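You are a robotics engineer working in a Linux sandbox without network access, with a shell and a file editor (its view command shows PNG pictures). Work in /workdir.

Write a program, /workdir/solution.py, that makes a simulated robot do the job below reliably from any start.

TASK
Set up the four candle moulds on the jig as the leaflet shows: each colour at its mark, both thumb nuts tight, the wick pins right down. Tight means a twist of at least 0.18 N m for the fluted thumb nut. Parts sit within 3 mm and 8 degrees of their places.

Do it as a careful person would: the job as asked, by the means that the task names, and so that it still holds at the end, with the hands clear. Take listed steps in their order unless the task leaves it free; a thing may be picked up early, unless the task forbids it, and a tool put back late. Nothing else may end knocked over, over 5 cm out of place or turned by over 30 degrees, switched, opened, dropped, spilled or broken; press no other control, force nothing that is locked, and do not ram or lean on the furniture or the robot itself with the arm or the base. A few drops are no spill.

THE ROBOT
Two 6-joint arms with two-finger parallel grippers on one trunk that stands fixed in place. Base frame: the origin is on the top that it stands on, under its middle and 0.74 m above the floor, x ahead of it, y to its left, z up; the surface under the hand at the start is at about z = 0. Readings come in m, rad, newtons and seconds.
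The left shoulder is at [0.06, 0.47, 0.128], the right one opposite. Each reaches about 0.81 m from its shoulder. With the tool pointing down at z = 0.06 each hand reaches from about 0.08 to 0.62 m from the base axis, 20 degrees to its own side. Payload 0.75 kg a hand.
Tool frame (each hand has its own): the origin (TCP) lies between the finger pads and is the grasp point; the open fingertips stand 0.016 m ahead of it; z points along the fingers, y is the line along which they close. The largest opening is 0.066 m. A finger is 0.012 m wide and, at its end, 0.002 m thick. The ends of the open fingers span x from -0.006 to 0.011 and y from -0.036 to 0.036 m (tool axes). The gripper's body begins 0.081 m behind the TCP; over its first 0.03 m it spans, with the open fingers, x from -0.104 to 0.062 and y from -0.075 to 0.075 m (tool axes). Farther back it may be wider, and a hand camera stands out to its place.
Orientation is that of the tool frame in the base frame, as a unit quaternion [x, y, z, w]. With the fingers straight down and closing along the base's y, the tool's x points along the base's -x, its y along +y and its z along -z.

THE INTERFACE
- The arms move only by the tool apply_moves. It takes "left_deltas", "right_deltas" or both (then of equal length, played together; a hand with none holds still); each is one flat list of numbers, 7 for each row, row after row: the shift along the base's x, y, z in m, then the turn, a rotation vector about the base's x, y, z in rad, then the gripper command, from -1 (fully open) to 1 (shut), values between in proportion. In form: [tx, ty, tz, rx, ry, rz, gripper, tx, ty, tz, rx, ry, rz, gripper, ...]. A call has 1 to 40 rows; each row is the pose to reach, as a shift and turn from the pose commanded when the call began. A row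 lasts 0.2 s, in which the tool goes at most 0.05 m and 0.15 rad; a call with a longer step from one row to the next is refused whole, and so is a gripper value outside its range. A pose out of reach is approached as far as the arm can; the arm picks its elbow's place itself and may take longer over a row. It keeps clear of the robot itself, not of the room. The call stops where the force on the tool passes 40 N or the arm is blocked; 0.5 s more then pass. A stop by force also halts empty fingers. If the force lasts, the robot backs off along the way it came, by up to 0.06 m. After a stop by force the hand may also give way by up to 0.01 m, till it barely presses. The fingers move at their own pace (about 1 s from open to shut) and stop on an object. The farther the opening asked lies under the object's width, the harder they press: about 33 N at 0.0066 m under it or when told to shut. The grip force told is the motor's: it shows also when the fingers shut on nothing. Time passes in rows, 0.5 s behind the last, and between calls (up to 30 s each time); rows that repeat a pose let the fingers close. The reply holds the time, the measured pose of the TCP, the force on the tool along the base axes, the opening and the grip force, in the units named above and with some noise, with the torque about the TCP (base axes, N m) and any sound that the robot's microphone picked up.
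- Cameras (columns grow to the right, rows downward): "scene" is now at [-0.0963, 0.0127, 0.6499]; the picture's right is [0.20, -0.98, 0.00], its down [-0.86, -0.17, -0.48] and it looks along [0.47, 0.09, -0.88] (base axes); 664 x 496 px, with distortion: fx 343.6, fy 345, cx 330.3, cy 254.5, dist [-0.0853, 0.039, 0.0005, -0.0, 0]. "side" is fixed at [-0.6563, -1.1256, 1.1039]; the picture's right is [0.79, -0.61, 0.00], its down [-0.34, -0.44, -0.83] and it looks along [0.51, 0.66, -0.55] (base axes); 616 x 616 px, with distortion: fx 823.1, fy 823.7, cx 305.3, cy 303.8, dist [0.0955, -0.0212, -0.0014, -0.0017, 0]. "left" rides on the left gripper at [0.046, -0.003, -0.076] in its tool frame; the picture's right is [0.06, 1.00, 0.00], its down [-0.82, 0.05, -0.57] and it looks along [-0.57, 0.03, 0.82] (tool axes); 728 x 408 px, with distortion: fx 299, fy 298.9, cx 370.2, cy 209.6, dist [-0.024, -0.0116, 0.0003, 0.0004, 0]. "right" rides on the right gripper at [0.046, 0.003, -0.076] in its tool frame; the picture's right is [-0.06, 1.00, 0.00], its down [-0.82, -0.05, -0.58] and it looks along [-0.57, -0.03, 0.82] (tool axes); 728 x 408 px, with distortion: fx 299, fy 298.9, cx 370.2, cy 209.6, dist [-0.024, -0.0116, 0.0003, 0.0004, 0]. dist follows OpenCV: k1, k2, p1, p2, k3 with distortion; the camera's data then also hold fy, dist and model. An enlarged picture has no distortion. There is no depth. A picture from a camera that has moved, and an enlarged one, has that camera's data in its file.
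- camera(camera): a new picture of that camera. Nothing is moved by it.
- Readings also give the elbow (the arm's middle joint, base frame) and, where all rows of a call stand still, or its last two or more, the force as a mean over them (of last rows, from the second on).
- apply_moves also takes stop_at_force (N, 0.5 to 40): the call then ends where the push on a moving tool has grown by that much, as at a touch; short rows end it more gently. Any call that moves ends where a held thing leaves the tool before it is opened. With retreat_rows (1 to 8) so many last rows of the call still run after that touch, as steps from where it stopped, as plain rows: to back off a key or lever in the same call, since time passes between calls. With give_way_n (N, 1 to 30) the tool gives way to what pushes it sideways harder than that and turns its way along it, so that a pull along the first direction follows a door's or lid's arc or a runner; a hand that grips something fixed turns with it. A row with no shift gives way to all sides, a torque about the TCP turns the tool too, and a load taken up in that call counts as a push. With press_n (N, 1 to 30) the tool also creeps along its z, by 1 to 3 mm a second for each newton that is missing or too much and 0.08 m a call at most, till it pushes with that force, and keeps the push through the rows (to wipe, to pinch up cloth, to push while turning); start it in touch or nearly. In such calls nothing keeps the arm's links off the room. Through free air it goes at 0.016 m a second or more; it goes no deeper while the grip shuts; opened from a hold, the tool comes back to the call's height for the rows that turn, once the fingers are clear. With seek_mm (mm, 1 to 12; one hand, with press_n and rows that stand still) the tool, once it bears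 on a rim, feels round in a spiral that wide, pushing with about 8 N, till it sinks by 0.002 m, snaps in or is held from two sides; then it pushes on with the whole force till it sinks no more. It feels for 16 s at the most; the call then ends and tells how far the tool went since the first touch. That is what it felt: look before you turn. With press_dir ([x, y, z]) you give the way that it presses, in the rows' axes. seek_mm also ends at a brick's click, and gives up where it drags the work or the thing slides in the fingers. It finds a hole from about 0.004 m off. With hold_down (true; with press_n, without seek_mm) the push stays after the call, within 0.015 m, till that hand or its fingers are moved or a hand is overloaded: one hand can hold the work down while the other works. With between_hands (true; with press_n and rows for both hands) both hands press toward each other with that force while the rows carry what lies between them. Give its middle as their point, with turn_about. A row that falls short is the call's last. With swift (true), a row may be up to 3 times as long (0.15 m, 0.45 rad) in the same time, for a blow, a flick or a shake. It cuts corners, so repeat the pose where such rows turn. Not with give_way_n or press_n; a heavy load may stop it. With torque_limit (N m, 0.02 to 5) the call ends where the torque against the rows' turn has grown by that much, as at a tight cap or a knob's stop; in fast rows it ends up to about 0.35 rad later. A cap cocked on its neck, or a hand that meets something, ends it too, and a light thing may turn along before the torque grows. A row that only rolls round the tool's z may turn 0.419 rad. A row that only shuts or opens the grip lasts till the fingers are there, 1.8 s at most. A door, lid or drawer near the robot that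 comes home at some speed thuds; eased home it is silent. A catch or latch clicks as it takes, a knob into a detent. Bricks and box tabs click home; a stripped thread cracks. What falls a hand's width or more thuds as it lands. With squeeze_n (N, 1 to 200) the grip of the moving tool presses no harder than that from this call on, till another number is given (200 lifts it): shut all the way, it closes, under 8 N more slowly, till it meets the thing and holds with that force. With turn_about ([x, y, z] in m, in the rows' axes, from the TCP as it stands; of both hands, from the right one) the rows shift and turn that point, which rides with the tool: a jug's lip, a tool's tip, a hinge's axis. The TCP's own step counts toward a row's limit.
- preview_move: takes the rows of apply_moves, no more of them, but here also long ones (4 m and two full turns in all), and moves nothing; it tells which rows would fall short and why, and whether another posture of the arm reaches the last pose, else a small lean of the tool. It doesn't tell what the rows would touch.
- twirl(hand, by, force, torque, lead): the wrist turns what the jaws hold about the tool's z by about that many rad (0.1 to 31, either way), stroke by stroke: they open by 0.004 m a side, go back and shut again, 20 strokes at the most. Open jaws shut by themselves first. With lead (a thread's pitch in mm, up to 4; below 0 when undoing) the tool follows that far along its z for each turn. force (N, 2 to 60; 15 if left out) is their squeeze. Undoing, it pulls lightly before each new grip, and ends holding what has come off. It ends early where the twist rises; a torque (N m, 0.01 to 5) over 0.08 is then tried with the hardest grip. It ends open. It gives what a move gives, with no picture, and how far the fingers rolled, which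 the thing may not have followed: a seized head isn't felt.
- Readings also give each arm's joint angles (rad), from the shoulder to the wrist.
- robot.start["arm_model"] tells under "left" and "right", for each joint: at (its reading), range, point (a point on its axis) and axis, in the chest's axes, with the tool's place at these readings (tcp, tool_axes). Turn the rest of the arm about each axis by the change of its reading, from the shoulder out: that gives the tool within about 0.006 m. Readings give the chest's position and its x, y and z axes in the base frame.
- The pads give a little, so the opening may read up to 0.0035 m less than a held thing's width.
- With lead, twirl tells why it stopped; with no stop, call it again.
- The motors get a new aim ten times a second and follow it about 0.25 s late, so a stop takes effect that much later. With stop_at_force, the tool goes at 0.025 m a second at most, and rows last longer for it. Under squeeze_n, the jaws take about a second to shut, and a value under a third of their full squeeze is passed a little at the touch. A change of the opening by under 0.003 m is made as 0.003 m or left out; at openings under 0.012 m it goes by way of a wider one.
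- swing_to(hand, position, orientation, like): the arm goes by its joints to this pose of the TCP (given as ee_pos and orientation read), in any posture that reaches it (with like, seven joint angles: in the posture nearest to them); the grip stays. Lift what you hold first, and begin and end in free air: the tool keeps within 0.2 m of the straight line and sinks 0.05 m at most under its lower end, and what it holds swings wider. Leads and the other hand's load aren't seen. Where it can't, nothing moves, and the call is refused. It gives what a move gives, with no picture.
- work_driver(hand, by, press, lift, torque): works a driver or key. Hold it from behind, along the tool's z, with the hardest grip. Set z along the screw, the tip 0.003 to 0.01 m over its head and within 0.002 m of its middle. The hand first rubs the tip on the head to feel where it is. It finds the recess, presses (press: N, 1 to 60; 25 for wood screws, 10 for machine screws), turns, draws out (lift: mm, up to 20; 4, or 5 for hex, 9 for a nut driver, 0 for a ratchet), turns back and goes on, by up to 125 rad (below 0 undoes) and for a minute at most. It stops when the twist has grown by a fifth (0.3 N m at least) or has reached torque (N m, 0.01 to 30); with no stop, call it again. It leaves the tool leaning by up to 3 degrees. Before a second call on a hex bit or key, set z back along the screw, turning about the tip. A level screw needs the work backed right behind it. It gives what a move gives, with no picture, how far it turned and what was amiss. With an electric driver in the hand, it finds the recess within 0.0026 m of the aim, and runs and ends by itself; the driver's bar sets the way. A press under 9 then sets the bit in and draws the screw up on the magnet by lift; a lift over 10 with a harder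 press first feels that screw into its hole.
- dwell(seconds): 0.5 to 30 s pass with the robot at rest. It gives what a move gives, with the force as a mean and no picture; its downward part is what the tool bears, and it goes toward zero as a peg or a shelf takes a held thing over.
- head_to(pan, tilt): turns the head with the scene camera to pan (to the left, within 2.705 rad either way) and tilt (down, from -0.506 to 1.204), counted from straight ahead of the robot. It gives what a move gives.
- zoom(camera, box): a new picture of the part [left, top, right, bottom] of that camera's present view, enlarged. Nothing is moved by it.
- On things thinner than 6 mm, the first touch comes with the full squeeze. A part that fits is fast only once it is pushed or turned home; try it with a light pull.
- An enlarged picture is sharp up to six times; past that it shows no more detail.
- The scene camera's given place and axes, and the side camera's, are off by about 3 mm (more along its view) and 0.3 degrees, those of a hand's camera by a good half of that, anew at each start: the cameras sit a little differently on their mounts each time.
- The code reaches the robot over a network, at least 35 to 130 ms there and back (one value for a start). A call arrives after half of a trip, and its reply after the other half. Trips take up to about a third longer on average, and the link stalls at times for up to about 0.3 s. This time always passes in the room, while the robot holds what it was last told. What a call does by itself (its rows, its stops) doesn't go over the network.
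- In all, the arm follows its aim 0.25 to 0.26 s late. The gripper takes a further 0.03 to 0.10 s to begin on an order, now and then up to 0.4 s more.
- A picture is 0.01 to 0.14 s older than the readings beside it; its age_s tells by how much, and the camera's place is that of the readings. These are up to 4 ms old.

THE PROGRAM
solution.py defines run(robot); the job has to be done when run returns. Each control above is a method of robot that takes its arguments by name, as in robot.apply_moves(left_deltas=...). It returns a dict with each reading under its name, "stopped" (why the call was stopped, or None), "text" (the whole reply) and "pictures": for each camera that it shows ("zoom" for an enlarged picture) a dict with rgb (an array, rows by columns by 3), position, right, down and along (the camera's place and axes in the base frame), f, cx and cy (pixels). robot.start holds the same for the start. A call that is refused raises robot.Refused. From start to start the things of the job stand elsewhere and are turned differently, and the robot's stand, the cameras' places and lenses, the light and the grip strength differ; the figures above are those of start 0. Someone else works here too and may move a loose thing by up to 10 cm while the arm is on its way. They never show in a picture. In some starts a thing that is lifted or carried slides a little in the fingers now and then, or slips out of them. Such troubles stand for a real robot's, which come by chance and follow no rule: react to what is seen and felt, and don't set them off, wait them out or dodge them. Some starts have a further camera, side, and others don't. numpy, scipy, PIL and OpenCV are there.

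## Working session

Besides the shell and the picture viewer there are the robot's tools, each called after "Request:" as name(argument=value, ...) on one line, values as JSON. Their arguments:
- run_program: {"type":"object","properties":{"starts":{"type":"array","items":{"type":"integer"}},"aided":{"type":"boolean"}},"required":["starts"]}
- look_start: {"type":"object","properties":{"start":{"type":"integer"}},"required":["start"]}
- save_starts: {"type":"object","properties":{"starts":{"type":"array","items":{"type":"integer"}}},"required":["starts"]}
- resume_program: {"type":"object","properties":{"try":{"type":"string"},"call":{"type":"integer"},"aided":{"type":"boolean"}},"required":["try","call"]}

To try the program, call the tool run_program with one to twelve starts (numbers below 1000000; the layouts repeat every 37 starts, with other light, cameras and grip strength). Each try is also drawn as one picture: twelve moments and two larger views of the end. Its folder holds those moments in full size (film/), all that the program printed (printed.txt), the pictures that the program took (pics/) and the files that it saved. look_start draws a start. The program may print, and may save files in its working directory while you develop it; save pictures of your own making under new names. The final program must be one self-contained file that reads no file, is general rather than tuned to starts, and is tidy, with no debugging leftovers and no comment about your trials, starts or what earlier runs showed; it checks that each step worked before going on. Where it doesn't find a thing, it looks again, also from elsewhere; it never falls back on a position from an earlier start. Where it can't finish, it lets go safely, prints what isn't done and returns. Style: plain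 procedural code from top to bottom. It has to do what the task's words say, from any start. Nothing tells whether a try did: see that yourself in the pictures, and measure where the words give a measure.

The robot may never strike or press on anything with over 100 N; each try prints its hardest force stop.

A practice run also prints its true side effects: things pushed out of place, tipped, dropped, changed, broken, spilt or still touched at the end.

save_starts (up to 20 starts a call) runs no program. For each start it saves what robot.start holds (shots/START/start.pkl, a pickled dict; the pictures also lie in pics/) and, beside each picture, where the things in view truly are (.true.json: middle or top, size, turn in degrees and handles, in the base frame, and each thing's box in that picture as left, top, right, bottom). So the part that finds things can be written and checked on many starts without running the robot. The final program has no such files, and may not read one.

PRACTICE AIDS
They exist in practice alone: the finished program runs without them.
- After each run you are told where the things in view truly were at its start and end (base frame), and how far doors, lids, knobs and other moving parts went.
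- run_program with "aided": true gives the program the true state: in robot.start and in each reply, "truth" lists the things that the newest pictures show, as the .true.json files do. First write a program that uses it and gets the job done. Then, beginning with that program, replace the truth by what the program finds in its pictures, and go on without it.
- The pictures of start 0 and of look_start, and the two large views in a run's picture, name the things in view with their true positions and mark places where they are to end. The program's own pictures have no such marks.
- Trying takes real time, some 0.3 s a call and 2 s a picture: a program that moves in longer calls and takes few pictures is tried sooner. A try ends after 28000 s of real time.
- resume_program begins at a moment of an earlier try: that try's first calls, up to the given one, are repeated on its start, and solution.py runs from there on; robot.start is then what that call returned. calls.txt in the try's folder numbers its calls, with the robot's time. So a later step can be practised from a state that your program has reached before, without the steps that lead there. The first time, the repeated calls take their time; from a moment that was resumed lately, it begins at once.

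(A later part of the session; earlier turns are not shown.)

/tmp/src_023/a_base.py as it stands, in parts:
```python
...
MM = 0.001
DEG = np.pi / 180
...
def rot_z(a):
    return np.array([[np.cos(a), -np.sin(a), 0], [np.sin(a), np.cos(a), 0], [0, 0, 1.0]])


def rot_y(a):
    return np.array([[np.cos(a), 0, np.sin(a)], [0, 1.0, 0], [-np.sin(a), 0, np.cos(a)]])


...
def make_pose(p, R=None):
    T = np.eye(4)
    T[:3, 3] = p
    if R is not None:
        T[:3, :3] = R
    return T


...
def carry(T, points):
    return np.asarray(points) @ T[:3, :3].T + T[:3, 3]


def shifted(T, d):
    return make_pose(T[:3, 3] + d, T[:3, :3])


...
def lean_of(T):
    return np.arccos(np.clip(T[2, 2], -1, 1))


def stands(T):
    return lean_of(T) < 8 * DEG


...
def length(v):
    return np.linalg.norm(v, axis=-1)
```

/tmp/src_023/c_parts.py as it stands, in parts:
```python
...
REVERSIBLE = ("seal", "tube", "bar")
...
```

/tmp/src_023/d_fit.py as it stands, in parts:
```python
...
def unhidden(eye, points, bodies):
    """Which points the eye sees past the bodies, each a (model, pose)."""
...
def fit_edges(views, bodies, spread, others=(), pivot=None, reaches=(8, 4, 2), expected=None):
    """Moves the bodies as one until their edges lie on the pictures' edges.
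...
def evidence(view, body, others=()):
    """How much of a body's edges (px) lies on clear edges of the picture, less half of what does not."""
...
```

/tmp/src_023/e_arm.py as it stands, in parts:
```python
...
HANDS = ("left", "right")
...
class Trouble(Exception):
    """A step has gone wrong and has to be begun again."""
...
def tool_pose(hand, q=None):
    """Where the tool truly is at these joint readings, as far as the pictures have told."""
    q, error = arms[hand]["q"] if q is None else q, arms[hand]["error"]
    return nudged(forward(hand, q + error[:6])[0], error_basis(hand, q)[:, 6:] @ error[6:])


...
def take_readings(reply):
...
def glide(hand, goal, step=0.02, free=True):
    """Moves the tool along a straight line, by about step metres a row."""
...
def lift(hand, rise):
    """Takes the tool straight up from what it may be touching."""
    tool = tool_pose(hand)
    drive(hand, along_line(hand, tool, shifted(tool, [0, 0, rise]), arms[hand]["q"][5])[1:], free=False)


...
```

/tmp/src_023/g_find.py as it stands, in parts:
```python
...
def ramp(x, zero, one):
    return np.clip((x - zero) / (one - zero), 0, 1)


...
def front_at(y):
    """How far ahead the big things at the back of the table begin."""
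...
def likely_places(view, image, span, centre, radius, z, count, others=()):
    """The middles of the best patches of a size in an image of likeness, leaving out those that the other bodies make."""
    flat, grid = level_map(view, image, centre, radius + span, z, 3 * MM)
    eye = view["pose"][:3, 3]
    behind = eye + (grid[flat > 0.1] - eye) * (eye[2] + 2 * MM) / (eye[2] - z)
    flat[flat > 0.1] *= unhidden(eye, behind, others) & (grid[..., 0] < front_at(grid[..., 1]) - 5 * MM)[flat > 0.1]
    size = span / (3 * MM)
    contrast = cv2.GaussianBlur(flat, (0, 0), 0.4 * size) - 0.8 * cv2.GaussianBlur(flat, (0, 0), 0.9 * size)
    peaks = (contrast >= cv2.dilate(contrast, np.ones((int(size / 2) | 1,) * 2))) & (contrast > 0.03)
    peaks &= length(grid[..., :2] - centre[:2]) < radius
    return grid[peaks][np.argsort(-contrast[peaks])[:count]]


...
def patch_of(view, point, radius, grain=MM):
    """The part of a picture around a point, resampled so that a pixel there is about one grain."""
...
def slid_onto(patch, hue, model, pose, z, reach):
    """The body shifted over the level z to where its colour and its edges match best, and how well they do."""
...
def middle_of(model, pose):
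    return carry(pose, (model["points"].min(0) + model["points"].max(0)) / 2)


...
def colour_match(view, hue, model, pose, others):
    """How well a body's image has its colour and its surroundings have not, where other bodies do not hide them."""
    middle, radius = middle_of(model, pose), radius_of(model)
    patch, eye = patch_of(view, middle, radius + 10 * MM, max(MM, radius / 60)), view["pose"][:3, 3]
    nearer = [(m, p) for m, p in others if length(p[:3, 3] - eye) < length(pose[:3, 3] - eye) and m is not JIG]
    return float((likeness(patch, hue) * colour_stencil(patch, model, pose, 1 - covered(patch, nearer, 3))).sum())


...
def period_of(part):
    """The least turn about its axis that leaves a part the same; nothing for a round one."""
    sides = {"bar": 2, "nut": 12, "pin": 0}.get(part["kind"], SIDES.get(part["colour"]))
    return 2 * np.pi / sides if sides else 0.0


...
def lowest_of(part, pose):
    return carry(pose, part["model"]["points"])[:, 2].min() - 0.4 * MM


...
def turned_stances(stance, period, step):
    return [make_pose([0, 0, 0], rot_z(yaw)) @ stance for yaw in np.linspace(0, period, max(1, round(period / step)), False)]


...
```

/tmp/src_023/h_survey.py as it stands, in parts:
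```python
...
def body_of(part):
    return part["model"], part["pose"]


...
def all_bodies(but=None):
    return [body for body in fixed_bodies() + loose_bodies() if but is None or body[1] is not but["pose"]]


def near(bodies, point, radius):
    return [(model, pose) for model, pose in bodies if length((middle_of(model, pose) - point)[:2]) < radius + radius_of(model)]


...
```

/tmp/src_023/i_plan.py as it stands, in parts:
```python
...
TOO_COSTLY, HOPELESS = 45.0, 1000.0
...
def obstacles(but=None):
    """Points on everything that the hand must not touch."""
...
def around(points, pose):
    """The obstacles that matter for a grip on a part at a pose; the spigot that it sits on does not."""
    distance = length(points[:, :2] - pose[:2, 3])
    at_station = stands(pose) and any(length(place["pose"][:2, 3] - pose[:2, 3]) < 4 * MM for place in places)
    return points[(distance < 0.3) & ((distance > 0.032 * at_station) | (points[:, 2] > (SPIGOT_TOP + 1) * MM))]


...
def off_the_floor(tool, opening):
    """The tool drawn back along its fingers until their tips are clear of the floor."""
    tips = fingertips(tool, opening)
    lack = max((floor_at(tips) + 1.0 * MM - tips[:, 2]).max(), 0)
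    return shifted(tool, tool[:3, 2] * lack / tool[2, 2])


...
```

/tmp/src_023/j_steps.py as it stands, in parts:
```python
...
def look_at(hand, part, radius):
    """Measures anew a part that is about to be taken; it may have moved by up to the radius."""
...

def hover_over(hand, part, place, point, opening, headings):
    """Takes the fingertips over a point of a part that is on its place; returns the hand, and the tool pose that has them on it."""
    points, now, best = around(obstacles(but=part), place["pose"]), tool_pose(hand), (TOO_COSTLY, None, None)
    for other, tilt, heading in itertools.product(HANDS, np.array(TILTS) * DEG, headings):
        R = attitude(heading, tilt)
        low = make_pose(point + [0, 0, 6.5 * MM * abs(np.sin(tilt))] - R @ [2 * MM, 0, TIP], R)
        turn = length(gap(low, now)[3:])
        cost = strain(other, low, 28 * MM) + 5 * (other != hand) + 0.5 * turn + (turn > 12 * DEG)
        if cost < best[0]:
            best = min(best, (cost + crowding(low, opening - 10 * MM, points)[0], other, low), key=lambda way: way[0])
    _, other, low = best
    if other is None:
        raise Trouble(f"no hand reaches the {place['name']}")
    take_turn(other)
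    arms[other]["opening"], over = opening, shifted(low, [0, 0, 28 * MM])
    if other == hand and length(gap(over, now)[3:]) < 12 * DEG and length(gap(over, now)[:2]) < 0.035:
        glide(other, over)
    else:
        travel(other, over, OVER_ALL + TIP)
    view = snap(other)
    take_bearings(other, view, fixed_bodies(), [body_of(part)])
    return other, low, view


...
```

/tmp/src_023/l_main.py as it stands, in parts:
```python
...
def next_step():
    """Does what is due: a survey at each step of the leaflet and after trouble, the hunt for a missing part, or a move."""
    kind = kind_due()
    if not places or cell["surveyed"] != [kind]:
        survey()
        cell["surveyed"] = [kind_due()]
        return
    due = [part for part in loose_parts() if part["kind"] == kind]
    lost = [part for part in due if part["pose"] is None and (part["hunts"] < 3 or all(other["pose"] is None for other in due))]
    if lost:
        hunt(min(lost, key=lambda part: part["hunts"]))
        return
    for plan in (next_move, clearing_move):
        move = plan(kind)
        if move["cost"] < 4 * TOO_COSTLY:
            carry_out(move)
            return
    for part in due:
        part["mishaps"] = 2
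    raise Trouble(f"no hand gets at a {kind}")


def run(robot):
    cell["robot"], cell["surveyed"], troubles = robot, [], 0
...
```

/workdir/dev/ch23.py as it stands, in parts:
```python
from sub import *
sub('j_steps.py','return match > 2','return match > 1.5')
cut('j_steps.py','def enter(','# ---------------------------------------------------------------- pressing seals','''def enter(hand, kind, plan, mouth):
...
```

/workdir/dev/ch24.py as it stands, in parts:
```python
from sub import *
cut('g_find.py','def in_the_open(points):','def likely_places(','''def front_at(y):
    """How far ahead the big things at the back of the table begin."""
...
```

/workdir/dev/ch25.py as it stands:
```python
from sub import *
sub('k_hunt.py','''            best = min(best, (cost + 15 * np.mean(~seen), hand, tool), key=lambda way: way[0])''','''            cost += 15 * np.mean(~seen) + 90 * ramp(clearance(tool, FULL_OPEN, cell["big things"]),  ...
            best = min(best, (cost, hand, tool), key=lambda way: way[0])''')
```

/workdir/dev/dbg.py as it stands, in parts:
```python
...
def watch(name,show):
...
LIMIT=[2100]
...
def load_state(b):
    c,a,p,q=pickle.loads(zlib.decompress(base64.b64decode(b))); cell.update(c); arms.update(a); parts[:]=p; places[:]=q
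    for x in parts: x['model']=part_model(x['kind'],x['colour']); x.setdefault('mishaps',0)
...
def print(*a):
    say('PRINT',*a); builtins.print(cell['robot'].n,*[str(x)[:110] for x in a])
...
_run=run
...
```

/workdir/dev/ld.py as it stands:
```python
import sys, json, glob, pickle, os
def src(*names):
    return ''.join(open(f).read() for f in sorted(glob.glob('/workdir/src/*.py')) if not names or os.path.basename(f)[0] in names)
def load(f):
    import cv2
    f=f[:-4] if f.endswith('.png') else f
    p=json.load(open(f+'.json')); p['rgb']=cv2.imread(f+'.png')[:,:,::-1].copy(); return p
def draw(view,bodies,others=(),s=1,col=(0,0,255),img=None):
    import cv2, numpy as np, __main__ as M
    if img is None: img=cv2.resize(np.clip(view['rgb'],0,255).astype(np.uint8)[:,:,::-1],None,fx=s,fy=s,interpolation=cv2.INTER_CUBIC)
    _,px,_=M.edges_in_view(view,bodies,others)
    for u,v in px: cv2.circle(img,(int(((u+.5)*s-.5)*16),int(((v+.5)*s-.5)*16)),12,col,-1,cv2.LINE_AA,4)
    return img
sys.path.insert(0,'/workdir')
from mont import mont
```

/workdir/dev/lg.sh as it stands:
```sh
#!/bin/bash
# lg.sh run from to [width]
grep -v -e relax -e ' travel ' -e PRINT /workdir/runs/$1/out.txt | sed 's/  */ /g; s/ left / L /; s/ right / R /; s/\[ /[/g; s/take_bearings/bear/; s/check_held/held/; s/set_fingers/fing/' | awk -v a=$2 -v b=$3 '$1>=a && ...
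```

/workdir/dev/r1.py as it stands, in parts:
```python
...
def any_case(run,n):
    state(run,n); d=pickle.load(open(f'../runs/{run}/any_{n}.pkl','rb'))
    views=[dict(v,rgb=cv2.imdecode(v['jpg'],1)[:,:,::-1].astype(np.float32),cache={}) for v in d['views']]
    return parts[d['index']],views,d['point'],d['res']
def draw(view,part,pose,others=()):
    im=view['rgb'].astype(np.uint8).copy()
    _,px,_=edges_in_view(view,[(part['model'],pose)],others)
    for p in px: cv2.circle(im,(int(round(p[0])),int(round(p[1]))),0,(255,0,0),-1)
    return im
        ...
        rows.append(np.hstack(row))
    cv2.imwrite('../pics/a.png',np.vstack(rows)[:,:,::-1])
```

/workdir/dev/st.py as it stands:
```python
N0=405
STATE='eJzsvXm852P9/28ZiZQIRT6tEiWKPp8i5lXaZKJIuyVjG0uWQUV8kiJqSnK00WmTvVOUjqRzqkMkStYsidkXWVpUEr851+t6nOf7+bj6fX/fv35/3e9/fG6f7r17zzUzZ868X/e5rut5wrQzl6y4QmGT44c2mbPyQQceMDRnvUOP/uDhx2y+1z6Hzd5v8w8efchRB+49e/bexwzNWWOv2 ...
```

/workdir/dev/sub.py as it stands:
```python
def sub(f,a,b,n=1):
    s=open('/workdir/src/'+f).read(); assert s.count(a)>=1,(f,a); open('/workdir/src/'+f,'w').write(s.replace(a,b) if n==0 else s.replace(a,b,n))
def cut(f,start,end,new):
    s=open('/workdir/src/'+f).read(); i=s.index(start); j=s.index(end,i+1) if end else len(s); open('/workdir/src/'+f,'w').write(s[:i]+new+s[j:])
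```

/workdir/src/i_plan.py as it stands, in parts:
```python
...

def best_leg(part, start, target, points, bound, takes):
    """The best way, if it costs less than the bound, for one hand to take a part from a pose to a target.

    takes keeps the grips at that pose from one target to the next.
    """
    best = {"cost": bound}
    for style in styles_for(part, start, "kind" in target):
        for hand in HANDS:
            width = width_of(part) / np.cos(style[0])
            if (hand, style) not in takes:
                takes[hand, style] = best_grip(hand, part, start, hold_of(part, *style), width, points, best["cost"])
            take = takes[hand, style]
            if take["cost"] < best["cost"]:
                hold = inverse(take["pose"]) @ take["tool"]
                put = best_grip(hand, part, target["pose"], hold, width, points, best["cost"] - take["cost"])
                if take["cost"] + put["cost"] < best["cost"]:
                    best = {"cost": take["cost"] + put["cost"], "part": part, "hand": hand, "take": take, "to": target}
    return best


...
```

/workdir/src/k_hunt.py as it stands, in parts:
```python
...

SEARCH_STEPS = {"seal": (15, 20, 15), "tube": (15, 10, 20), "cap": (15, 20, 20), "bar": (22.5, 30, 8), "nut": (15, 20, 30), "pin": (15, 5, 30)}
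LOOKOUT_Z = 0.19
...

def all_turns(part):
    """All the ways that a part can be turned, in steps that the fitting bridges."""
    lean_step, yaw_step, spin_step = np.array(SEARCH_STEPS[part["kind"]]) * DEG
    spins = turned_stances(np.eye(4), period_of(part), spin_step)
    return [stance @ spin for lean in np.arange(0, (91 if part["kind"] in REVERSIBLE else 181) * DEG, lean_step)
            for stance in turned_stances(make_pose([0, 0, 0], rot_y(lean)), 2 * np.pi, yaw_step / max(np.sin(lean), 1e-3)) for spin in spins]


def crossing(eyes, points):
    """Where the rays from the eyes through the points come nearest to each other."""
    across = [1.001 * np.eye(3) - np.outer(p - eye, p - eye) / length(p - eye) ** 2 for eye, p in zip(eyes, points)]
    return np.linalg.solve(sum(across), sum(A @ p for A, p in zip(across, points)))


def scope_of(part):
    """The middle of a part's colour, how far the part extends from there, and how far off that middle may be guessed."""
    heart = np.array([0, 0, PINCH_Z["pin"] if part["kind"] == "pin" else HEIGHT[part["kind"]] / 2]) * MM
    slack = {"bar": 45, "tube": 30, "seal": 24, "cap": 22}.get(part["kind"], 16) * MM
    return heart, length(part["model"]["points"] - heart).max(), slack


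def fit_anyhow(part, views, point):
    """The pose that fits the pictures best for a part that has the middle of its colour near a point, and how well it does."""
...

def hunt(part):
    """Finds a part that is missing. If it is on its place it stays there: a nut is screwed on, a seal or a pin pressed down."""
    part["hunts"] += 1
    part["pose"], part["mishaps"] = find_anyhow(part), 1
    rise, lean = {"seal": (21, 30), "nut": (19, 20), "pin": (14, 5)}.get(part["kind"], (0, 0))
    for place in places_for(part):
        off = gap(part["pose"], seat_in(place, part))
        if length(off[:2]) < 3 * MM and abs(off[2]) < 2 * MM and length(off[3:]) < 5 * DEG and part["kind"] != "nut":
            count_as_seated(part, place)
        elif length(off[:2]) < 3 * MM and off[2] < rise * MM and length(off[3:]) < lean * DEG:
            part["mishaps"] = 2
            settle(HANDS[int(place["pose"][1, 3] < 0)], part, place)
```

View /workdir/pics/a.png

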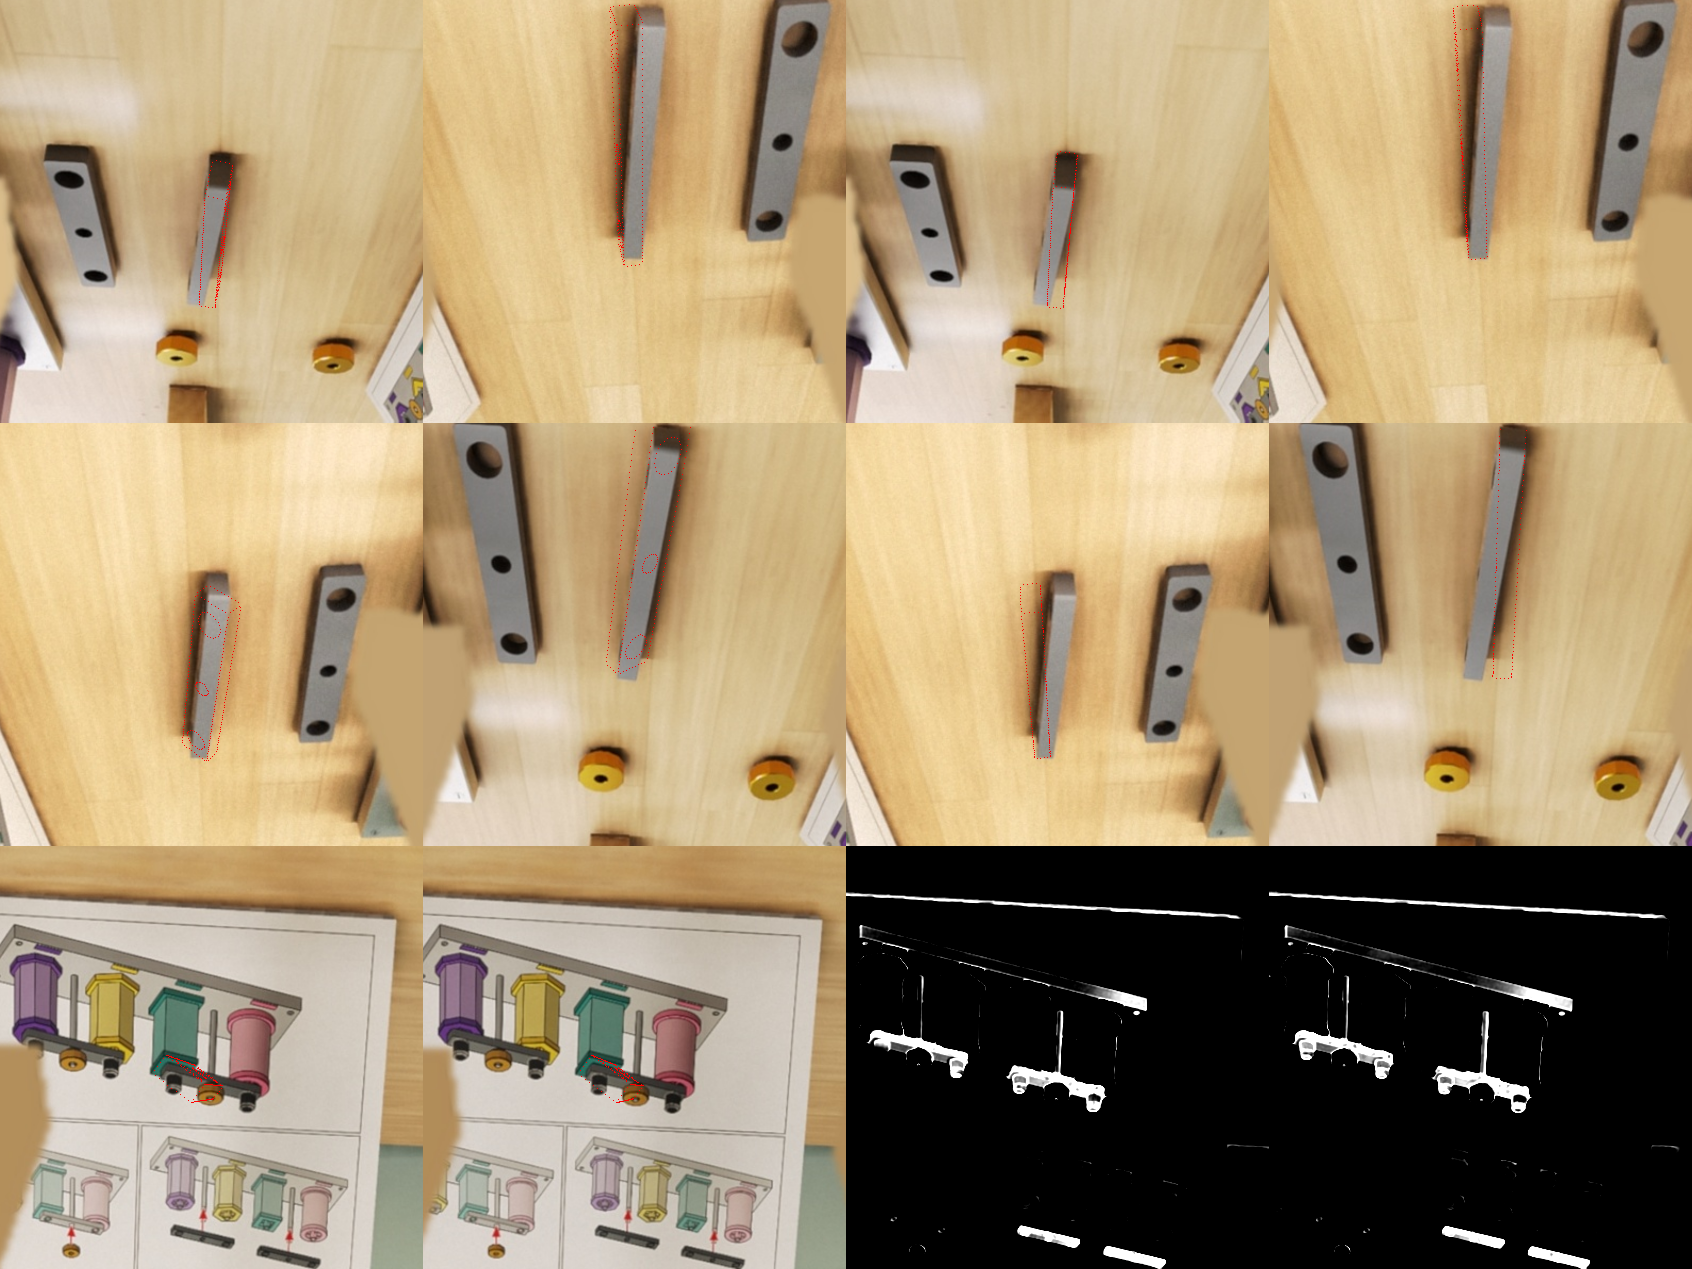

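```bash
cd /workdir/dev; cat > ch26.py <<'EOF'
from sub import *
sub('k_hunt.py','"bar": (22.5, 30, 8)','"bar": (15, 8, 30)')
cut('k_hunt.py','def all_turns(part):','def crossing(','''def all_turns(part):
    """All the ways that a part can be turned, in steps that the fitting bridges; a bar is spun about its length."""
    lean_step, yaw_step, spin_step = np.array(SEARCH_STEPS[part["kind"]]) * DEG
    spins = turned_stances(make_pose([0, 0, 0], rot_y(-90 * DEG * (part["kind"] == "bar"))), period_of(part), spin_step)
    return [stance @ spin for lean in np.arange(0, (91 if part["kind"] in REVERSIBLE else 181) * DEG, lean_step)
            for stance in turned_stances(make_pose([0, 0, 0], rot_y(lean)), 2 * np.pi, yaw_step / max(np.sin(lean), 1e-3)) for spin in spins]


''')
sub('g_find.py','''    behind = eye + (grid[flat > 0.1] - eye) * (eye[2] + 2 * MM) / (eye[2] - z)
    flat[flat > 0.1] *= unhidden(eye, behind, others) & (grid[..., 0] < front_at(grid[..., 1]) - 5 * MM)[flat > 0.1]
''','''    behind = eye + (grid[flat > 0.1] - eye) * (eye[2] + 2 * MM) / (eye[2] - z)
    rays = np.linspace(grid[flat > 0.1], eye, 12)
    flat[flat > 0.1] *= unhidden(eye, behind, others) & (rays[..., 0] < front_at(rays[..., 1]) - 5 * MM).all(0)
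''')
sub('g_find.py','leaving out those that the other bodies make."""','leaving out those that other bodies or the big things make."""')
sub('k_hunt.py','''def hunt(part):''','''def shove(part):
    """Pushes a part toward more room with the shut fingers, by its top and across its thinnest, so that it falls flat if it is on edge."""
    shape, middle = carry(part["pose"], part["model"]["points"]), middle_of(*body_of(part))
    things, pushes = cKDTree(obstacles(but=part)[:, :2]), []
    for way in (rot_z(angle)[:, 0] for angle in np.arange(0, 360, 5) * DEG):
        start = middle + (((shape - middle) @ way).min() - 14 * MM) * way
        room = sum(min(things.query(points[..., :2])[0].min(), 0.03) for points in (shape + 0.025 * way, start[None]))
        pushes.append((room - np.ptp(shape @ way), np.r_[start[:2], shape[:, 2].max() - 5 * MM], way))
    _, start, way = max(pushes, key=lambda push: push[0])
    hand, low, _ = hover_over(HANDS[int(middle[1] < 0)], part, part, start, 3 * MM, np.arange(0, 360, 30) * DEG)
    look_at(hand, part, 0)
    low = off_the_floor(shifted(low, middle_of(*body_of(part)) - middle), 3 * MM)
    glide(hand, low, 6 * MM, free=False)
    glide(hand, shifted(low, 0.034 * way), 4 * MM, free=False)
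    lift(hand, 0.03)


def hunt(part):''')
sub('j_steps.py','''def hover_over(hand, part, place, point, opening, headings):
    """Takes the fingertips over a point of a part that is on its place; returns the hand, and the tool pose that has them on it."""
    points, now, best = around(obstacles(but=part), place["pose"]), tool_pose(hand), (TOO_COSTLY, None, None)''','''def hover_over(hand, part, point, opening, headings):
    """Takes the fingertips over a point at a part; returns the hand, the tool pose that has them on it, and a picture from there."""
    points, now, best = around(obstacles(but=part), part["pose"]), tool_pose(hand), (TOO_COSTLY, None, None)''')
sub('j_steps.py','''raise Trouble(f"no hand reaches the {place['name']}")''','''raise Trouble(f"no hand reaches the {part['name']}")''')
sub('j_steps.py','hover_over(hand, part, place, ','hover_over(hand, part, ',0)
sub('k_hunt.py','part, part, start','part, start')
sub('l_main.py','''    for part in due:
        part["mishaps"] = 2
    raise''','''    for part in due:
        part["mishaps"] = 2
    for part in [part for part in due if part["pose"] is not None and part["hunts"]][:1]:
        if kind not in ("tube", "pin") or not stands(part["pose"]):
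            shove(part)
    raise''')
EOF
python3 ch26.py; grep -n "hover_over" -A1 ../src/*; cat > r2.py <<'EOF'
from r1 import *
import glob
for f in sorted(glob.glob('../runs/*/any_*.pkl')):
    run=f.split('/')[2]; n=int(f.split('_')[-1][:-4]); d=pickle.load(open(f,'rb'))
    if d['kind']!='bar' or (run=='023_start86' and n not in (562,571)): continue
    try: part,views,point,res=any_case(run,n)
    except Exception as e: print(run,n,'skip',e); continue
    t=time.time(); s,T=fit_anyhow(part,views,point)
    dd=lambda s,T:(round(s,2),None if T is None else (middle_of(part['model'],T)*1000,round(lean_of(T)/DEG),round(np.degrees(np.arctan2(T[1,0],T[0,0])))%180))
    print(run,n,'old',dd(*res),'new',dd(s,T),round(time.time()-t))
EOF
timeout 560 python3 r2.py
```

```text
../src/j_steps.py:358:def hover_over(hand, part, point, opening, headings):
../src/j_steps.py-359-    """Takes the fingertips over a point at a part; returns the hand, the tool pose that has them on it, and a picture from there."""
--
../src/j_steps.py:412:        hand, low, view = hover_over(hand, part, middle + [0, 0, HEIGHT["seal"] * MM], 2 * (BORE[part["colour"]] + 2.2) * MM,
../src/j_steps.py-413-                                     yaw + 90 * DEG + np.arange(0, 6.28, period_of(part) or 15 * DEG))
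--
../src/j_steps.py:417:            hand, low, _ = hover_over(hand, part, np.r_[point, (SPIGOT_TOP + 1) * MM], 3 * MM,
../src/j_steps.py-418-                                      heading_of(low) + np.arange(0, 360, 30) * DEG)
--
../src/j_steps.py:427:    hand, low, _ = hover_over(hand, part, carry(place["pose"], [0, 0, HEIGHT["pin"] * MM]), 3 * MM, np.arange(0, 360, 30) * DEG)
../src/j_steps.py-428-    push_down(hand, low, 6 * MM)
--
../src/k_hunt.py:176:    hand, low, _ = hover_over(HANDS[int(middle[1] < 0)], part, start, 3 * MM, np.arange(0, 360, 30) * DEG)
../src/k_hunt.py-177-    look_at(hand, part, 0)
```

```bash
cd /workdir/dev; ls ../runs/*/any_*.pkl | wc -l; sed -i "s/if d\['kind'\]!='bar' or/if d['kind']!='bar' or d['res'][0]<0.3 or/" r2.py; sed -i "s/sorted(glob.glob('..\/runs\/\*\/any_\*.pkl'))/sorted(glob.glob('..\/runs\/*\/any_*.pkl'),reverse=True)/" r2.py; (timeout 400 python3 -u r2.py > /tmp/r2.txt 2>&1 &) ; sleep 200; cat /tmp/r2.txt
```

```text
247
023_start86 571 old (np.float64(0.33), (array([437.6 ,  22.15,   9.42]), 43, 84)) new (np.float64(0.79), (array([438.17,  16.78,  11.93]), 90, 84)) 28
023_start86 562 old (np.float64(0.38), (array([442.67,  14.63,  12.33]), 82, 88)) new (np.float64(0.7), (array([437.63,  13.41,  14.2 ]), 90, 84)) 27
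023_start76 537 old (np.float64(0.96), (array([131.49,  19.3 ,   5.7 ]), 1, 4)) new (np.float64(0.97), (array([129.5 ,  19.16,   5.78]), 180, 5)) 27
021_start8 515 old (np.float64(0.87), (array([ 313.31, -127.2 ,    6.33]), 0, 92)) new (np.float64(0.93), (array([ 313.28, -127.21,    6.35]), 0, 92)) 30
021_start14 623 old (np.float64(0.97), (array([146.13,  -1.21,   5.12]), 0, 65)) new (np.float64(0.88), (array([147.95,  -1.87,   3.12]), 163, 65)) 30
020_start1 814 old (np.float64(0.67), (array([343.61,  16.82,  67.15]), 83, 90)) new (np.float64(0.52), (array([343.85, -25.13,  67.17]), 82, 110)) 29
020_start1 1142 old (np.float64(0.63), (array([298.79, -84.61,  22.  ]), 0, 12)) new (np.float64(0.64), (array([298.65, -84.64,  21.94]), 0, 12)) 29
```

```bash
cd /workdir/dev; pkill -f r2.py; cat /tmp/r2.txt | tail -n +8; cat > r3.py <<'EOF'
from r1 import *
import off
run,n=sys.argv[1],int(sys.argv[2])
part,views,point,res=any_case(run,n)
model, hue, others = part["model"], part["hue"], near(all_bodies(), point, 0.15)
heart, extent, slack = scope_of(part)
grain, guesses = np.clip(extent / 60, 0.7 * MM, 1.1 * MM), []
patches = [patch_of(view, point, extent + slack + 6 * grain, grain) for view in views]
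for turn in all_turns(part):
    pose = shifted(turn, point - carry(turn, heart))
    slid = [slid_onto(patch, hue, model, pose, point[2], int(slack / grain)) for patch in patches]
    middle = crossing([view["pose"][:3, 3] for view in views], [carry(fit, heart) for _, fit in slid])
    pose = shifted(pose, middle - point)
    guesses.append((sum(score for score, _ in slid) - ramp(lowest_of(part, pose), -8 * MM, -20 * MM), pose))
patches = [patch_of(view, point, extent + slack, grain / 2) for view in views]
dd=lambda T:(middle_of(part['model'],T)*1000,round(lean_of(T)/DEG),round(np.degrees(np.arctan2(T[1,0],T[0,0]))),round(np.degrees(np.arcsin(T[2,0]))))
for g, pose in sorted(guesses, key=lambda guess: -guess[0])[:24]:
    p0=pose
    pose = fit_edges(patches, [(model, pose)], [4 * MM] * 3 + [10 * DEG] * 3, others, carry(pose, heart), (10, 8, 6, 4, 3, 3))[0] @ pose
    fits = [fit_edges([patch], [(model, pose)], [1.5 * MM] * 3 + [DEG] * 3, others, carry(pose, heart), (4, 2, 2)) for patch in patches]
    colour = np.mean([max(colour_match(patch, hue, model, fit[0] @ pose, others), 0) for patch, fit in zip(patches, fits)]) ** 0.5
    score = sum(evidence(patch, (model, fit[0] @ pose), others) for patch, fit in zip(patches, fits)) * colour
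    print('%.2f'%g,dd(p0),'->',dd(pose),'score %.0f share %.2f col %.2f low %.1f'%(score,np.mean([f[1] for f in fits]),colour,lowest_of(part,pose)*1000))
EOF
python3 r3.py 021_start14 623
```

```text
2.80 (array([145.67,  -1.93,   5.61]), 0, 64, 0) -> (array([146.11,  -1.2 ,   5.12]), 0, 65, 0) score 88 share 0.97 col 0.16 low -0.1
2.38 (array([145.64,  -2.39,   4.77]), 0, -112, 0) -> (array([146.12,  -1.19,   5.13]), 0, -115, 0) score 88 share 0.97 col 0.16 low -0.1
2.33 (array([145.78,  -1.34,   5.64]), 30, 64, 0) -> (array([146.1 ,  -1.19,   5.12]), 0, 65, 0) score 88 share 0.97 col 0.16 low -0.2
2.20 (array([144.51,  -1.42,   5.54]), 150, -112, 0) -> (array([146.1 ,  -1.19,   5.11]), 180, -115, 0) score 321 share 0.97 col 0.59 low -0.2
2.15 (array([145.63,  -3.04,   6.31]), 0, -120, 0) -> (array([146.11,  -1.2 ,   5.12]), 0, -115, 0) score 88 share 0.97 col 0.16 low -0.1
2.06 (array([146.79,  -3.25,   7.48]), 150, 64, 0) -> (array([146.12,  -1.2 ,   5.13]), 180, 65, 0) score 322 share 0.97 col 0.59 low -0.1
1.95 (array([145.05,  -1.73,   5.84]), 150, -120, 0) -> (array([146.11,  -1.18,   5.13]), 180, -115, 0) score 318 share 0.97 col 0.59 low -0.2
1.92 (array([147.29,  -0.85,   7.48]), 30, -112, 0) -> (array([146.12,  -1.2 ,   5.12]), 0, -115, 0) score 88 share 0.97 col 0.16 low -0.1
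1.92 (array([150.2 ,  -0.32,   5.93]), 90, 64, 0) -> (array([151.89,  -1.52,   7.99]), 92, 65, -3) score 60 share 0.53 col 0.51 low -5.4
1.81 (array([146.7 ,  -2.56,   4.64]), 0, 72, 0) -> (array([146.12,  -1.18,   5.12]), 0, 65, 0) score 88 share 0.97 col 0.16 low -0.1
1.80 (array([146.44,   1.15,  10.98]), 15, -117, 15) -> (array([146.83,  -0.7 ,   8.97]), 13, -115, 13) score 71 share 0.47 col 0.56 low -9.6
1.78 (array([151.56,   0.61,   6.52]), 90, -112, 0) -> (array([149.41,  -0.85,   2.45]), 74, -115, 0) score 193 share 0.55 col 0.51 low -9.3
1.75 (array([151.53,  -0.65,   6.16]), 90, -120, 0) -> (array([151.05,  -2.94,   8.67]), 80, -117, 6) score 13 share 0.37 col 0.52 low -8.4
1.74 (array([144.76,  -1.71,   9.68]), 60, 64, 0) -> (array([146.26,  -3.79,   8.77]), 35, 64, 1) score 213 share 0.60 col 0.60 low -2.2
1.74 (array([147.79,  -1.93,   5.29]), 30, -120, 0) -> (array([147.96,  -1.85,   3.14]), 16, -115, 0) score 326 share 0.88 col 0.44 low -4.8
1.68 (array([156.58,  -2.79,  10.21]), 90, 56, 0) -> (array([155.39,  -2.32,   9.66]), 104, 56, -3) score -51 share 0.31 col 0.42 low -4.3
1.65 (array([144.14,  -0.98,   4.71]), 30, 72, 0) -> (array([144.43,  -0.25,   2.71]), 21, 65, 0) score 45 share 0.80 col 0.12 low -6.1
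1.63 (array([146.66,  -1.29,   7.79]), 120, -112, 0) -> (array([145.01,  -0.78,   5.18]), 144, -115, 0) score 88 share 0.59 col 0.60 low -5.3
1.61 (array([153.61,  -9.68,  18.74]), 15, 50, 15) -> (array([152.03,  -9.11,  18.08]), 20, 50, 20) score 75 share 0.41 col 0.50 low -6.7
1.58 (array([154.44,  -3.71,   1.93]), 120, 64, 0) -> (array([150.03,  -1.29,   4.5 ]), 159, 63, 3) score 225 share 0.66 col 0.50 low -6.8
1.55 (array([151.07,  -8.78,  18.77]), 33, 50, 15) -> (array([150.98,  -8.62,  17.05]), 35, 53, 17) score 54 share 0.42 col 0.53 low -8.8
1.55 (array([147.76,  -2.26,   9.82]), 120, -120, 0) -> (array([146.2 ,  -3.74,   8.66]), 145, -116, -1) score 214 share 0.59 col 0.60 low -2.5
1.52 (array([151.37,  -9.36,  15.36]), 90, -109, 15) -> (array([152.15,  -8.11,  17.6 ]), 88, -112, 8) score 3 share 0.41 col 0.57 low -1.2
1.51 (array([148.96,  -2.28,   4.17]), 150, 72, 0) -> (array([147.95,  -1.87,   3.12]), 163, 65, 0) score 395 share 0.88 col 0.53 low -4.8
```

```bash
cd /workdir/dev; sed -i "s/    return parts\[d\['index'\]\],views/    parts[d['index']]['pose']=None; parts[d['index']]['seat']=None\n    return parts[d['index']],views/" r1.py; (timeout 330 python3 -u r2.py > /tmp/r2.txt 2>&1 &) ; sleep 332; cat /tmp/r2.txt
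```

```text
023_start86 571 old (np.float64(0.33), (array([437.6 ,  22.15,   9.42]), 43, 84)) new (np.float64(0.79), (array([438.17,  16.78,  11.93]), 90, 84)) 30
023_start86 562 old (np.float64(0.38), (array([442.67,  14.63,  12.33]), 82, 88)) new (np.float64(0.7), (array([437.63,  13.41,  14.2 ]), 90, 84)) 30
023_start76 537 old (np.float64(0.96), (array([131.49,  19.3 ,   5.7 ]), 1, 4)) new (np.float64(0.96), (array([131.45,  19.28,   5.69]), 1, 4)) 30
021_start8 515 old (np.float64(0.87), (array([ 313.31, -127.2 ,    6.33]), 0, 92)) new (np.float64(0.87), (array([ 313.33, -127.2 ,    6.32]), 180, 92)) 29
021_start14 623 old (np.float64(0.97), (array([146.13,  -1.21,   5.12]), 0, 65)) new (np.float64(0.97), (array([146.12,  -1.2 ,   5.11]), 180, 65)) 30
020_start1 814 old (np.float64(0.67), (array([343.61,  16.82,  67.15]), 83, 90)) new (np.float64(0.44), (array([334.18,  31.05,  37.08]), 98, 81)) 31
020_start1 1142 old (np.float64(0.63), (array([298.79, -84.61,  22.  ]), 0, 12)) new (np.float64(0.63), (array([298.71, -84.62,  21.94]), 0, 12)) 31
020_start1 1109 old (np.float64(0.54), (array([327.71,  -5.42,  16.64]), 84, 88)) new (np.float64(0.44), (array([322.39,  37.07,  26.78]), 13, 91)) 33
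018_start9 460 old (np.float64(0.58), (array([ 175.52, -143.57,    6.4 ]), 0, 113)) new (np.float64(0.93), (array([ 175.52, -143.57,    6.41]), 180, 113)) 31
018_start7 243 old (np.float64(0.32), (array([331.13, -93.31,  25.77]), 1, 80)) new (np.float64(0.79), (array([334.65, -74.23,  25.19]), 1, 80)) 31
```

```bash
cd /workdir/dev; python3 - <<'EOF'
from r1 import *
rows=[]
for run,n in (('020_start1',814),('020_start1',1142),('020_start1',1109)):
    part,views,point,res=any_case(run,n)
    heart,extent,slack=scope_of(part); grain=np.clip(extent/60,0.7*MM,1.1*MM)
    rows.append(np.vstack([draw(patch_of(v,point,extent+slack,grain/2),part,res[1]) for v in views]))
cv2.imwrite('../pics/a.png',np.hstack(rows)[:,:,::-1])
EOF
```

```text
(no output)
```

View /workdir/pics/a.png

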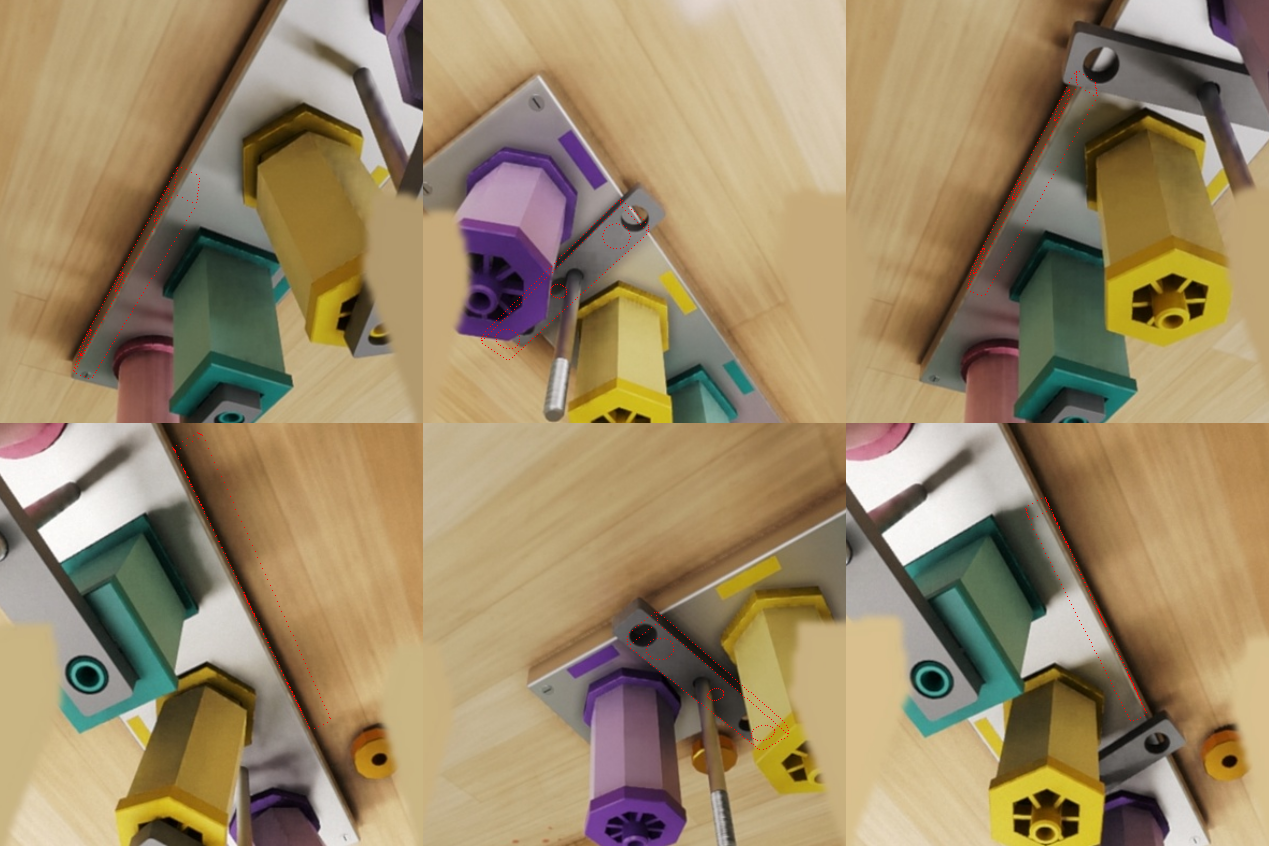

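```bash
cd /workdir/dev; tail -n +120 dbg.py; echo ------; cat mkstate.py; echo ------; cat build.py; echo -----; cat rec.py; sed -n 538,545p ../runs/023_start86/calls.txt; ls -t *.py | head -20
```

```text
    except Exception as e: OUT.write(traceback.format_exc()); OUT.flush(); print(repr(e)[:150])
    builtins.print('t',round(robot.t)); finish()
def body(robot): _run(robot)
------
import sys,base64
run,n=sys.argv[1],int(sys.argv[2])
open('/workdir/dev/st.py','w').write('N0=%d\nSTATE=%r\n'%(n,base64.b64encode(open(f'/workdir/runs/{run}/state_{n}.bin','rb').read()).decode()))
------
import sys
from ld import src
open('/workdir/solution.py','w').write((src(*sys.argv[1]) if sys.argv[1]!='all' else src())+''.join('\n'+open('/workdir/dev/'+f).read() for f in sys.argv[2:]))
import py_compile; py_compile.compile('/workdir/solution.py',cfile='/tmp/x.pyc',doraise=True)
-----
import pickle, time, traceback
np.set_printoptions(precision=2, suppress=True, linewidth=200)
LOG=[]; U=np.r_[[1000]*3,[57.3]*3]
class Rec:
    def __init__(s,r): s.r=r; s.start=r.start; s.Refused=r.Refused; s.n=0; s.t=0
    def __getattr__(s,name):
        def f(**k):
            s.n+=1; r=getattr(s.r,name)(**k); s.t=r.get('t',s.t)
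            d={a:b for a,b in r.items() if a!='pictures'}; d.update(call=name,args=k,n=s.n); LOG.append(d); s.last=r
            return r
        return f
def finish(): pickle.dump(LOG,open('log.pkl','wb'))
538 632.4 s zoom
539 632.5 s zoom
540 632.7 s zoom
541 632.9 s zoom
542 634.9 s head_to
543 635.0 s camera
544 635.1 s zoom
545 635.2 s zoom
r1.py
r3.py
r2.py
ch26.py
ch25.py
n9.py
ch24.py
n8.py
n7.py
n6.py
n5.py
dbg.py
ch23.py
p9.py
ch22.py
ch21.py
p8.py
p7.py
p6.py
p5.py
```

```bash
cd /workdir/dev; grep -l "load_state" *.py; cat xmove.py | head -40; cat tr.sh
```

```text
dbg.py
e8.py
e9.py
def goq(h,q1,g=None,hold=0,tag='goq'):
    p0,R0=S['cmd'][h]; q0=S.setdefault('q',{}).get(h)
    q0=ik(h,p0,R0)
    if g is not None: S['g'][h]=g
    n=1
    while True:
        P=[fk(h,q0+(q1-q0)*i/n) for i in range(n+1)]
        if all(np.linalg.norm(a[0]-b[0])<0.047 and Rot.from_matrix(a[1]@b[1].T).magnitude()<0.145 for a,b in zip(P,P[1:])): break
        n+=1
    P=P[1:]+[P[-1]]*hold
    while P:
        p0,R0=S['cmd'][h]; part=P[:18]; P=P[18:]
        rows=[list(p-p0)+list(Rot.from_matrix(R@R0.T).as_rotvec())+[S['g'][h]] for p,R in part]
        S['cmd'][h]=part[-1]
        r=call('apply_moves',tag,**{h+'_deltas':[float(v) for x in rows for v in x]})
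        if r['stopped']: print('STOP',r['stopped'])
    return r
def att(phi,beta=0): return rz(phi)@ry(-beta)@DOWN
def gop(h,p,phi,beta=0,**k):
    q=ik(h,np.array(p,float),att(phi,beta))
    if q[2]<0.35 or q[1]>1.2 or q[4]>2.19 or abs(q[5])>3.0: print('skip',h,p,phi,beta,q); return None
    return goq(h,q,**k)
#!/bin/bash
# tr.sh run [from to]: moves, hunts and troubles only
./lg.sh $1 ${2:-0} ${3:-9999} ${4:-140} | grep -E '=====|TROUBLE|RESULT|fit_anyhow|NO PLAN|Trace|Error' | grep -v injected
```

```bash
cd /workdir/dev; head -c 1500 e8.py; echo; echo ----; head -c 1800 e9.py; cat lg.sh
```

```text
PITCH = 1.25 * MM
def on_stud(hand, place, z, heading):
    return make_pose([*place["pose"][:2, 3], z + TIPS_Z["nut"] * MM + TIP], attitude(heading))
def heading_of(T): return np.arctan2(-T[1, 0], -T[0, 0])
def twist_now(hand): return cell['robot'].last[hand+'_torque'][2]
def roll(hand, place, z, turn, lead, **options):
    arm=arms[hand]; h0=heading_of(tool_pose(hand)); path=[arm['q']]
    for a in np.linspace(0, turn, int(abs(turn)/0.12)+2)[1:]:
        path.append(joints_for(hand, on_stud(hand, place, z-lead*a/2/np.pi, h0-a), path[-1][5]))
    global send
    _send=send
    def s2(h,c): _send(h,c,**options)
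    send=s2
    try: drive(hand, path[1:], free=False); st=False
    except Trouble as t: st=True; say('   stop',t)
    finally: send=_send
    L=cell['robot'].last
    say('roll',float(turn),'q5',float(arm['q'][5]),'T',L[hand+'_torque'],'F',L[hand+'_contact_force'],'w',arm['width']*1000,'N',arm['squeeze'],'off',(tool_pose(hand)[:3,3]-on_stud(hand,place,z,0)[:3,3])*1000,tool_pose(hand)[:2,2]*57.3,L.get('heard'))
    return st
def find_nut(hand, part, place):
    view=snap(hand); z=part['pose'][2,3]
    take_bearings(hand, view, fixed_bodies(), [body_of(part)])
    best=(0,part['pose'])
    for dz in (0,-2,2,-4):
        for yaw in (0,10,20):
            g=make_pose([*place['pose'][:2,3],z+dz*MM],rot_z(yaw*DEG))
            m,sh,cov=fit_edges([view],[(part['model'],g)],[.5*MM,.5*MM,3*MM,1*DEG,1*DEG,8*DEG],[hand_body(hand)],middle_of(part['model'],g),(4,3,2,2))
         
----
_roll_to=roll_to
def roll_to(hand,angle,step,**k):
    try: _roll_to(hand,angle,step,**k)
    except cell['robot'].Refused as e: say('REFUSED',str(e)[:300]); _roll_to(hand,angle,0.13,**k)
    say('  rolled',*s_send(hand))
def body(robot):
    robot.n=N0; load_state(STATE); robot.last=robot.start
    for pl in places:
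        if pl['kind']=='pin': pl['pose'][2,3]=0.022
    place=[p for p in places if p['name']=='left nut'][0]; part=arms['left']['holds']
    plan=dict(pose=place['pose'],tool=tool_pose('left'))
    push_home('left','nut',plan); let_go('left',0.041); settle('left',part,place)
#!/bin/bash
# lg.sh run from to [width]
grep -v -e relax -e ' travel ' -e PRINT /workdir/runs/$1/out.txt | sed 's/  */ /g; s/ left / L /; s/ right / R /; s/\[ /[/g; s/take_bearings/bear/; s/check_held/held/; s/set_fingers/fing/' | awk -v a=$2 -v b=$3 '$1>=a && $1<=b' | sed -E 's/(-?[0-9]+\.[0-9])[0-9]/\1/g2' | cut -c1-${4:-150}
```

```bash
cd /workdir/dev; cat > res.py <<'EOF'
watch('shove',lambda r,ctx,part:(part['name'],))
def set_up_arms(start): take_readings(start)
_kind_due=kind_due
def kind_due():
    k=_kind_due()
    return None if k==UNTIL else k
def body(robot):
    robot.n=N0; load_state(STATE); robot.last=robot.start; LIMIT[0]=robot.start['t']+600
    _run(robot)
EOF
python3 mkstate.py 023_start86 541; echo "UNTIL='nut'" >> st.py; python3 build.py all rec.py dbg.py st.py res.py
```

```text
(no output)
```

Request:
resume_program(try="023_start86", call=541)

```text
start 86: the program ran to its end; ended at 861 s after 166 calls; force stops 0; side effects: none; picture: runs/024_start86/film.png
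truly, at the start (base frame, m): round mould seal middle [0.303, -0.402, 0.004], turned 79.0 degrees; round mould tube middle [0.455, 0.118, 0.035], turned 139.0 degrees; round centring cap middle [0.568, 0.323, 0.012], turned 9.0 degrees; wick pin middle [0.426, -0.251, 0.058], turned -90.0 degrees; square mould seal middle [0.155, -0.323, 0.004], turned 45.0 degrees; square mould tube middle [0.345, 0.382, 0.035], turned 107.0 degrees; square centring cap middle [0.366, 0.13, 0.012], turned -1.0 degrees; wick pin middle [0.426, -0.291, 0.058], turned -90.0 degrees; hexagonal mould seal middle [0.127, 0.025, 0.004], turned 20.0 degrees; hexagonal mould tube middle [0.08, 0.261, 0.035], turned -119.0 degrees; hexagonal centring cap middle [0.319, -0.236, 0.012], turned -21.0 degrees; wick pin middle [0.426, -0.331, 0.058], turned -90.0 degrees; octagonal mould seal middle [0.172, 0.218, 0.004], turned -150.0 degrees; octagonal mould tube middle [0.52, 0.016, 0.035], turned 150.0 degrees; octagonal centring cap middle [0.569, -0.355, 0.012], turned 178.0 degrees; wick pin middle [0.426, -0.371, 0.058], turned -90.0 degrees
truly, at the end (base frame, m): round mould seal middle [0.291, 0.128, 0.02], turned -103.0 degrees; round mould tube middle [0.291, 0.128, 0.059], turned 122.0 degrees; round centring cap middle [0.29, 0.128, 0.099], turned -36.0 degrees; wick pin middle [0.426, -0.251, 0.058], turned -90.0 degrees; square mould seal middle [0.29, 0.038, 0.02], turned 0.0 degrees; square mould tube middle [0.29, 0.038, 0.059], turned 0.0 degrees; square centring cap middle [0.29, 0.038, 0.099], turned 90.0 degrees; wick pin middle [0.426, -0.291, 0.058], turned -90.0 degrees; hexagonal mould seal middle [0.29, -0.038, 0.02], turned 31.0 degrees; hexagonal mould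 tube middle [0.29, -0.038, 0.059], turned -90.0 degrees; hexagonal centring cap middle [0.29, -0.038, 0.099], turned -30.0 degrees; wick pin middle [0.426, -0.331, 0.058], turned -90.0 degrees; octagonal mould seal middle [0.29, -0.128, 0.02], turned -180.0 degrees; octagonal mould tube middle [0.29, -0.128, 0.059], turned 90.0 degrees; octagonal centring cap middle [0.291, -0.128, 0.099], turned -135.0 degrees; wick pin middle [0.426, -0.371, 0.058], turned -90.0 degrees
625 Trouble: no hand gets at a bar.
707 Not done: left nut, right nut, pink pin, teal pin, yellow pin, purple pin.
t 859
```

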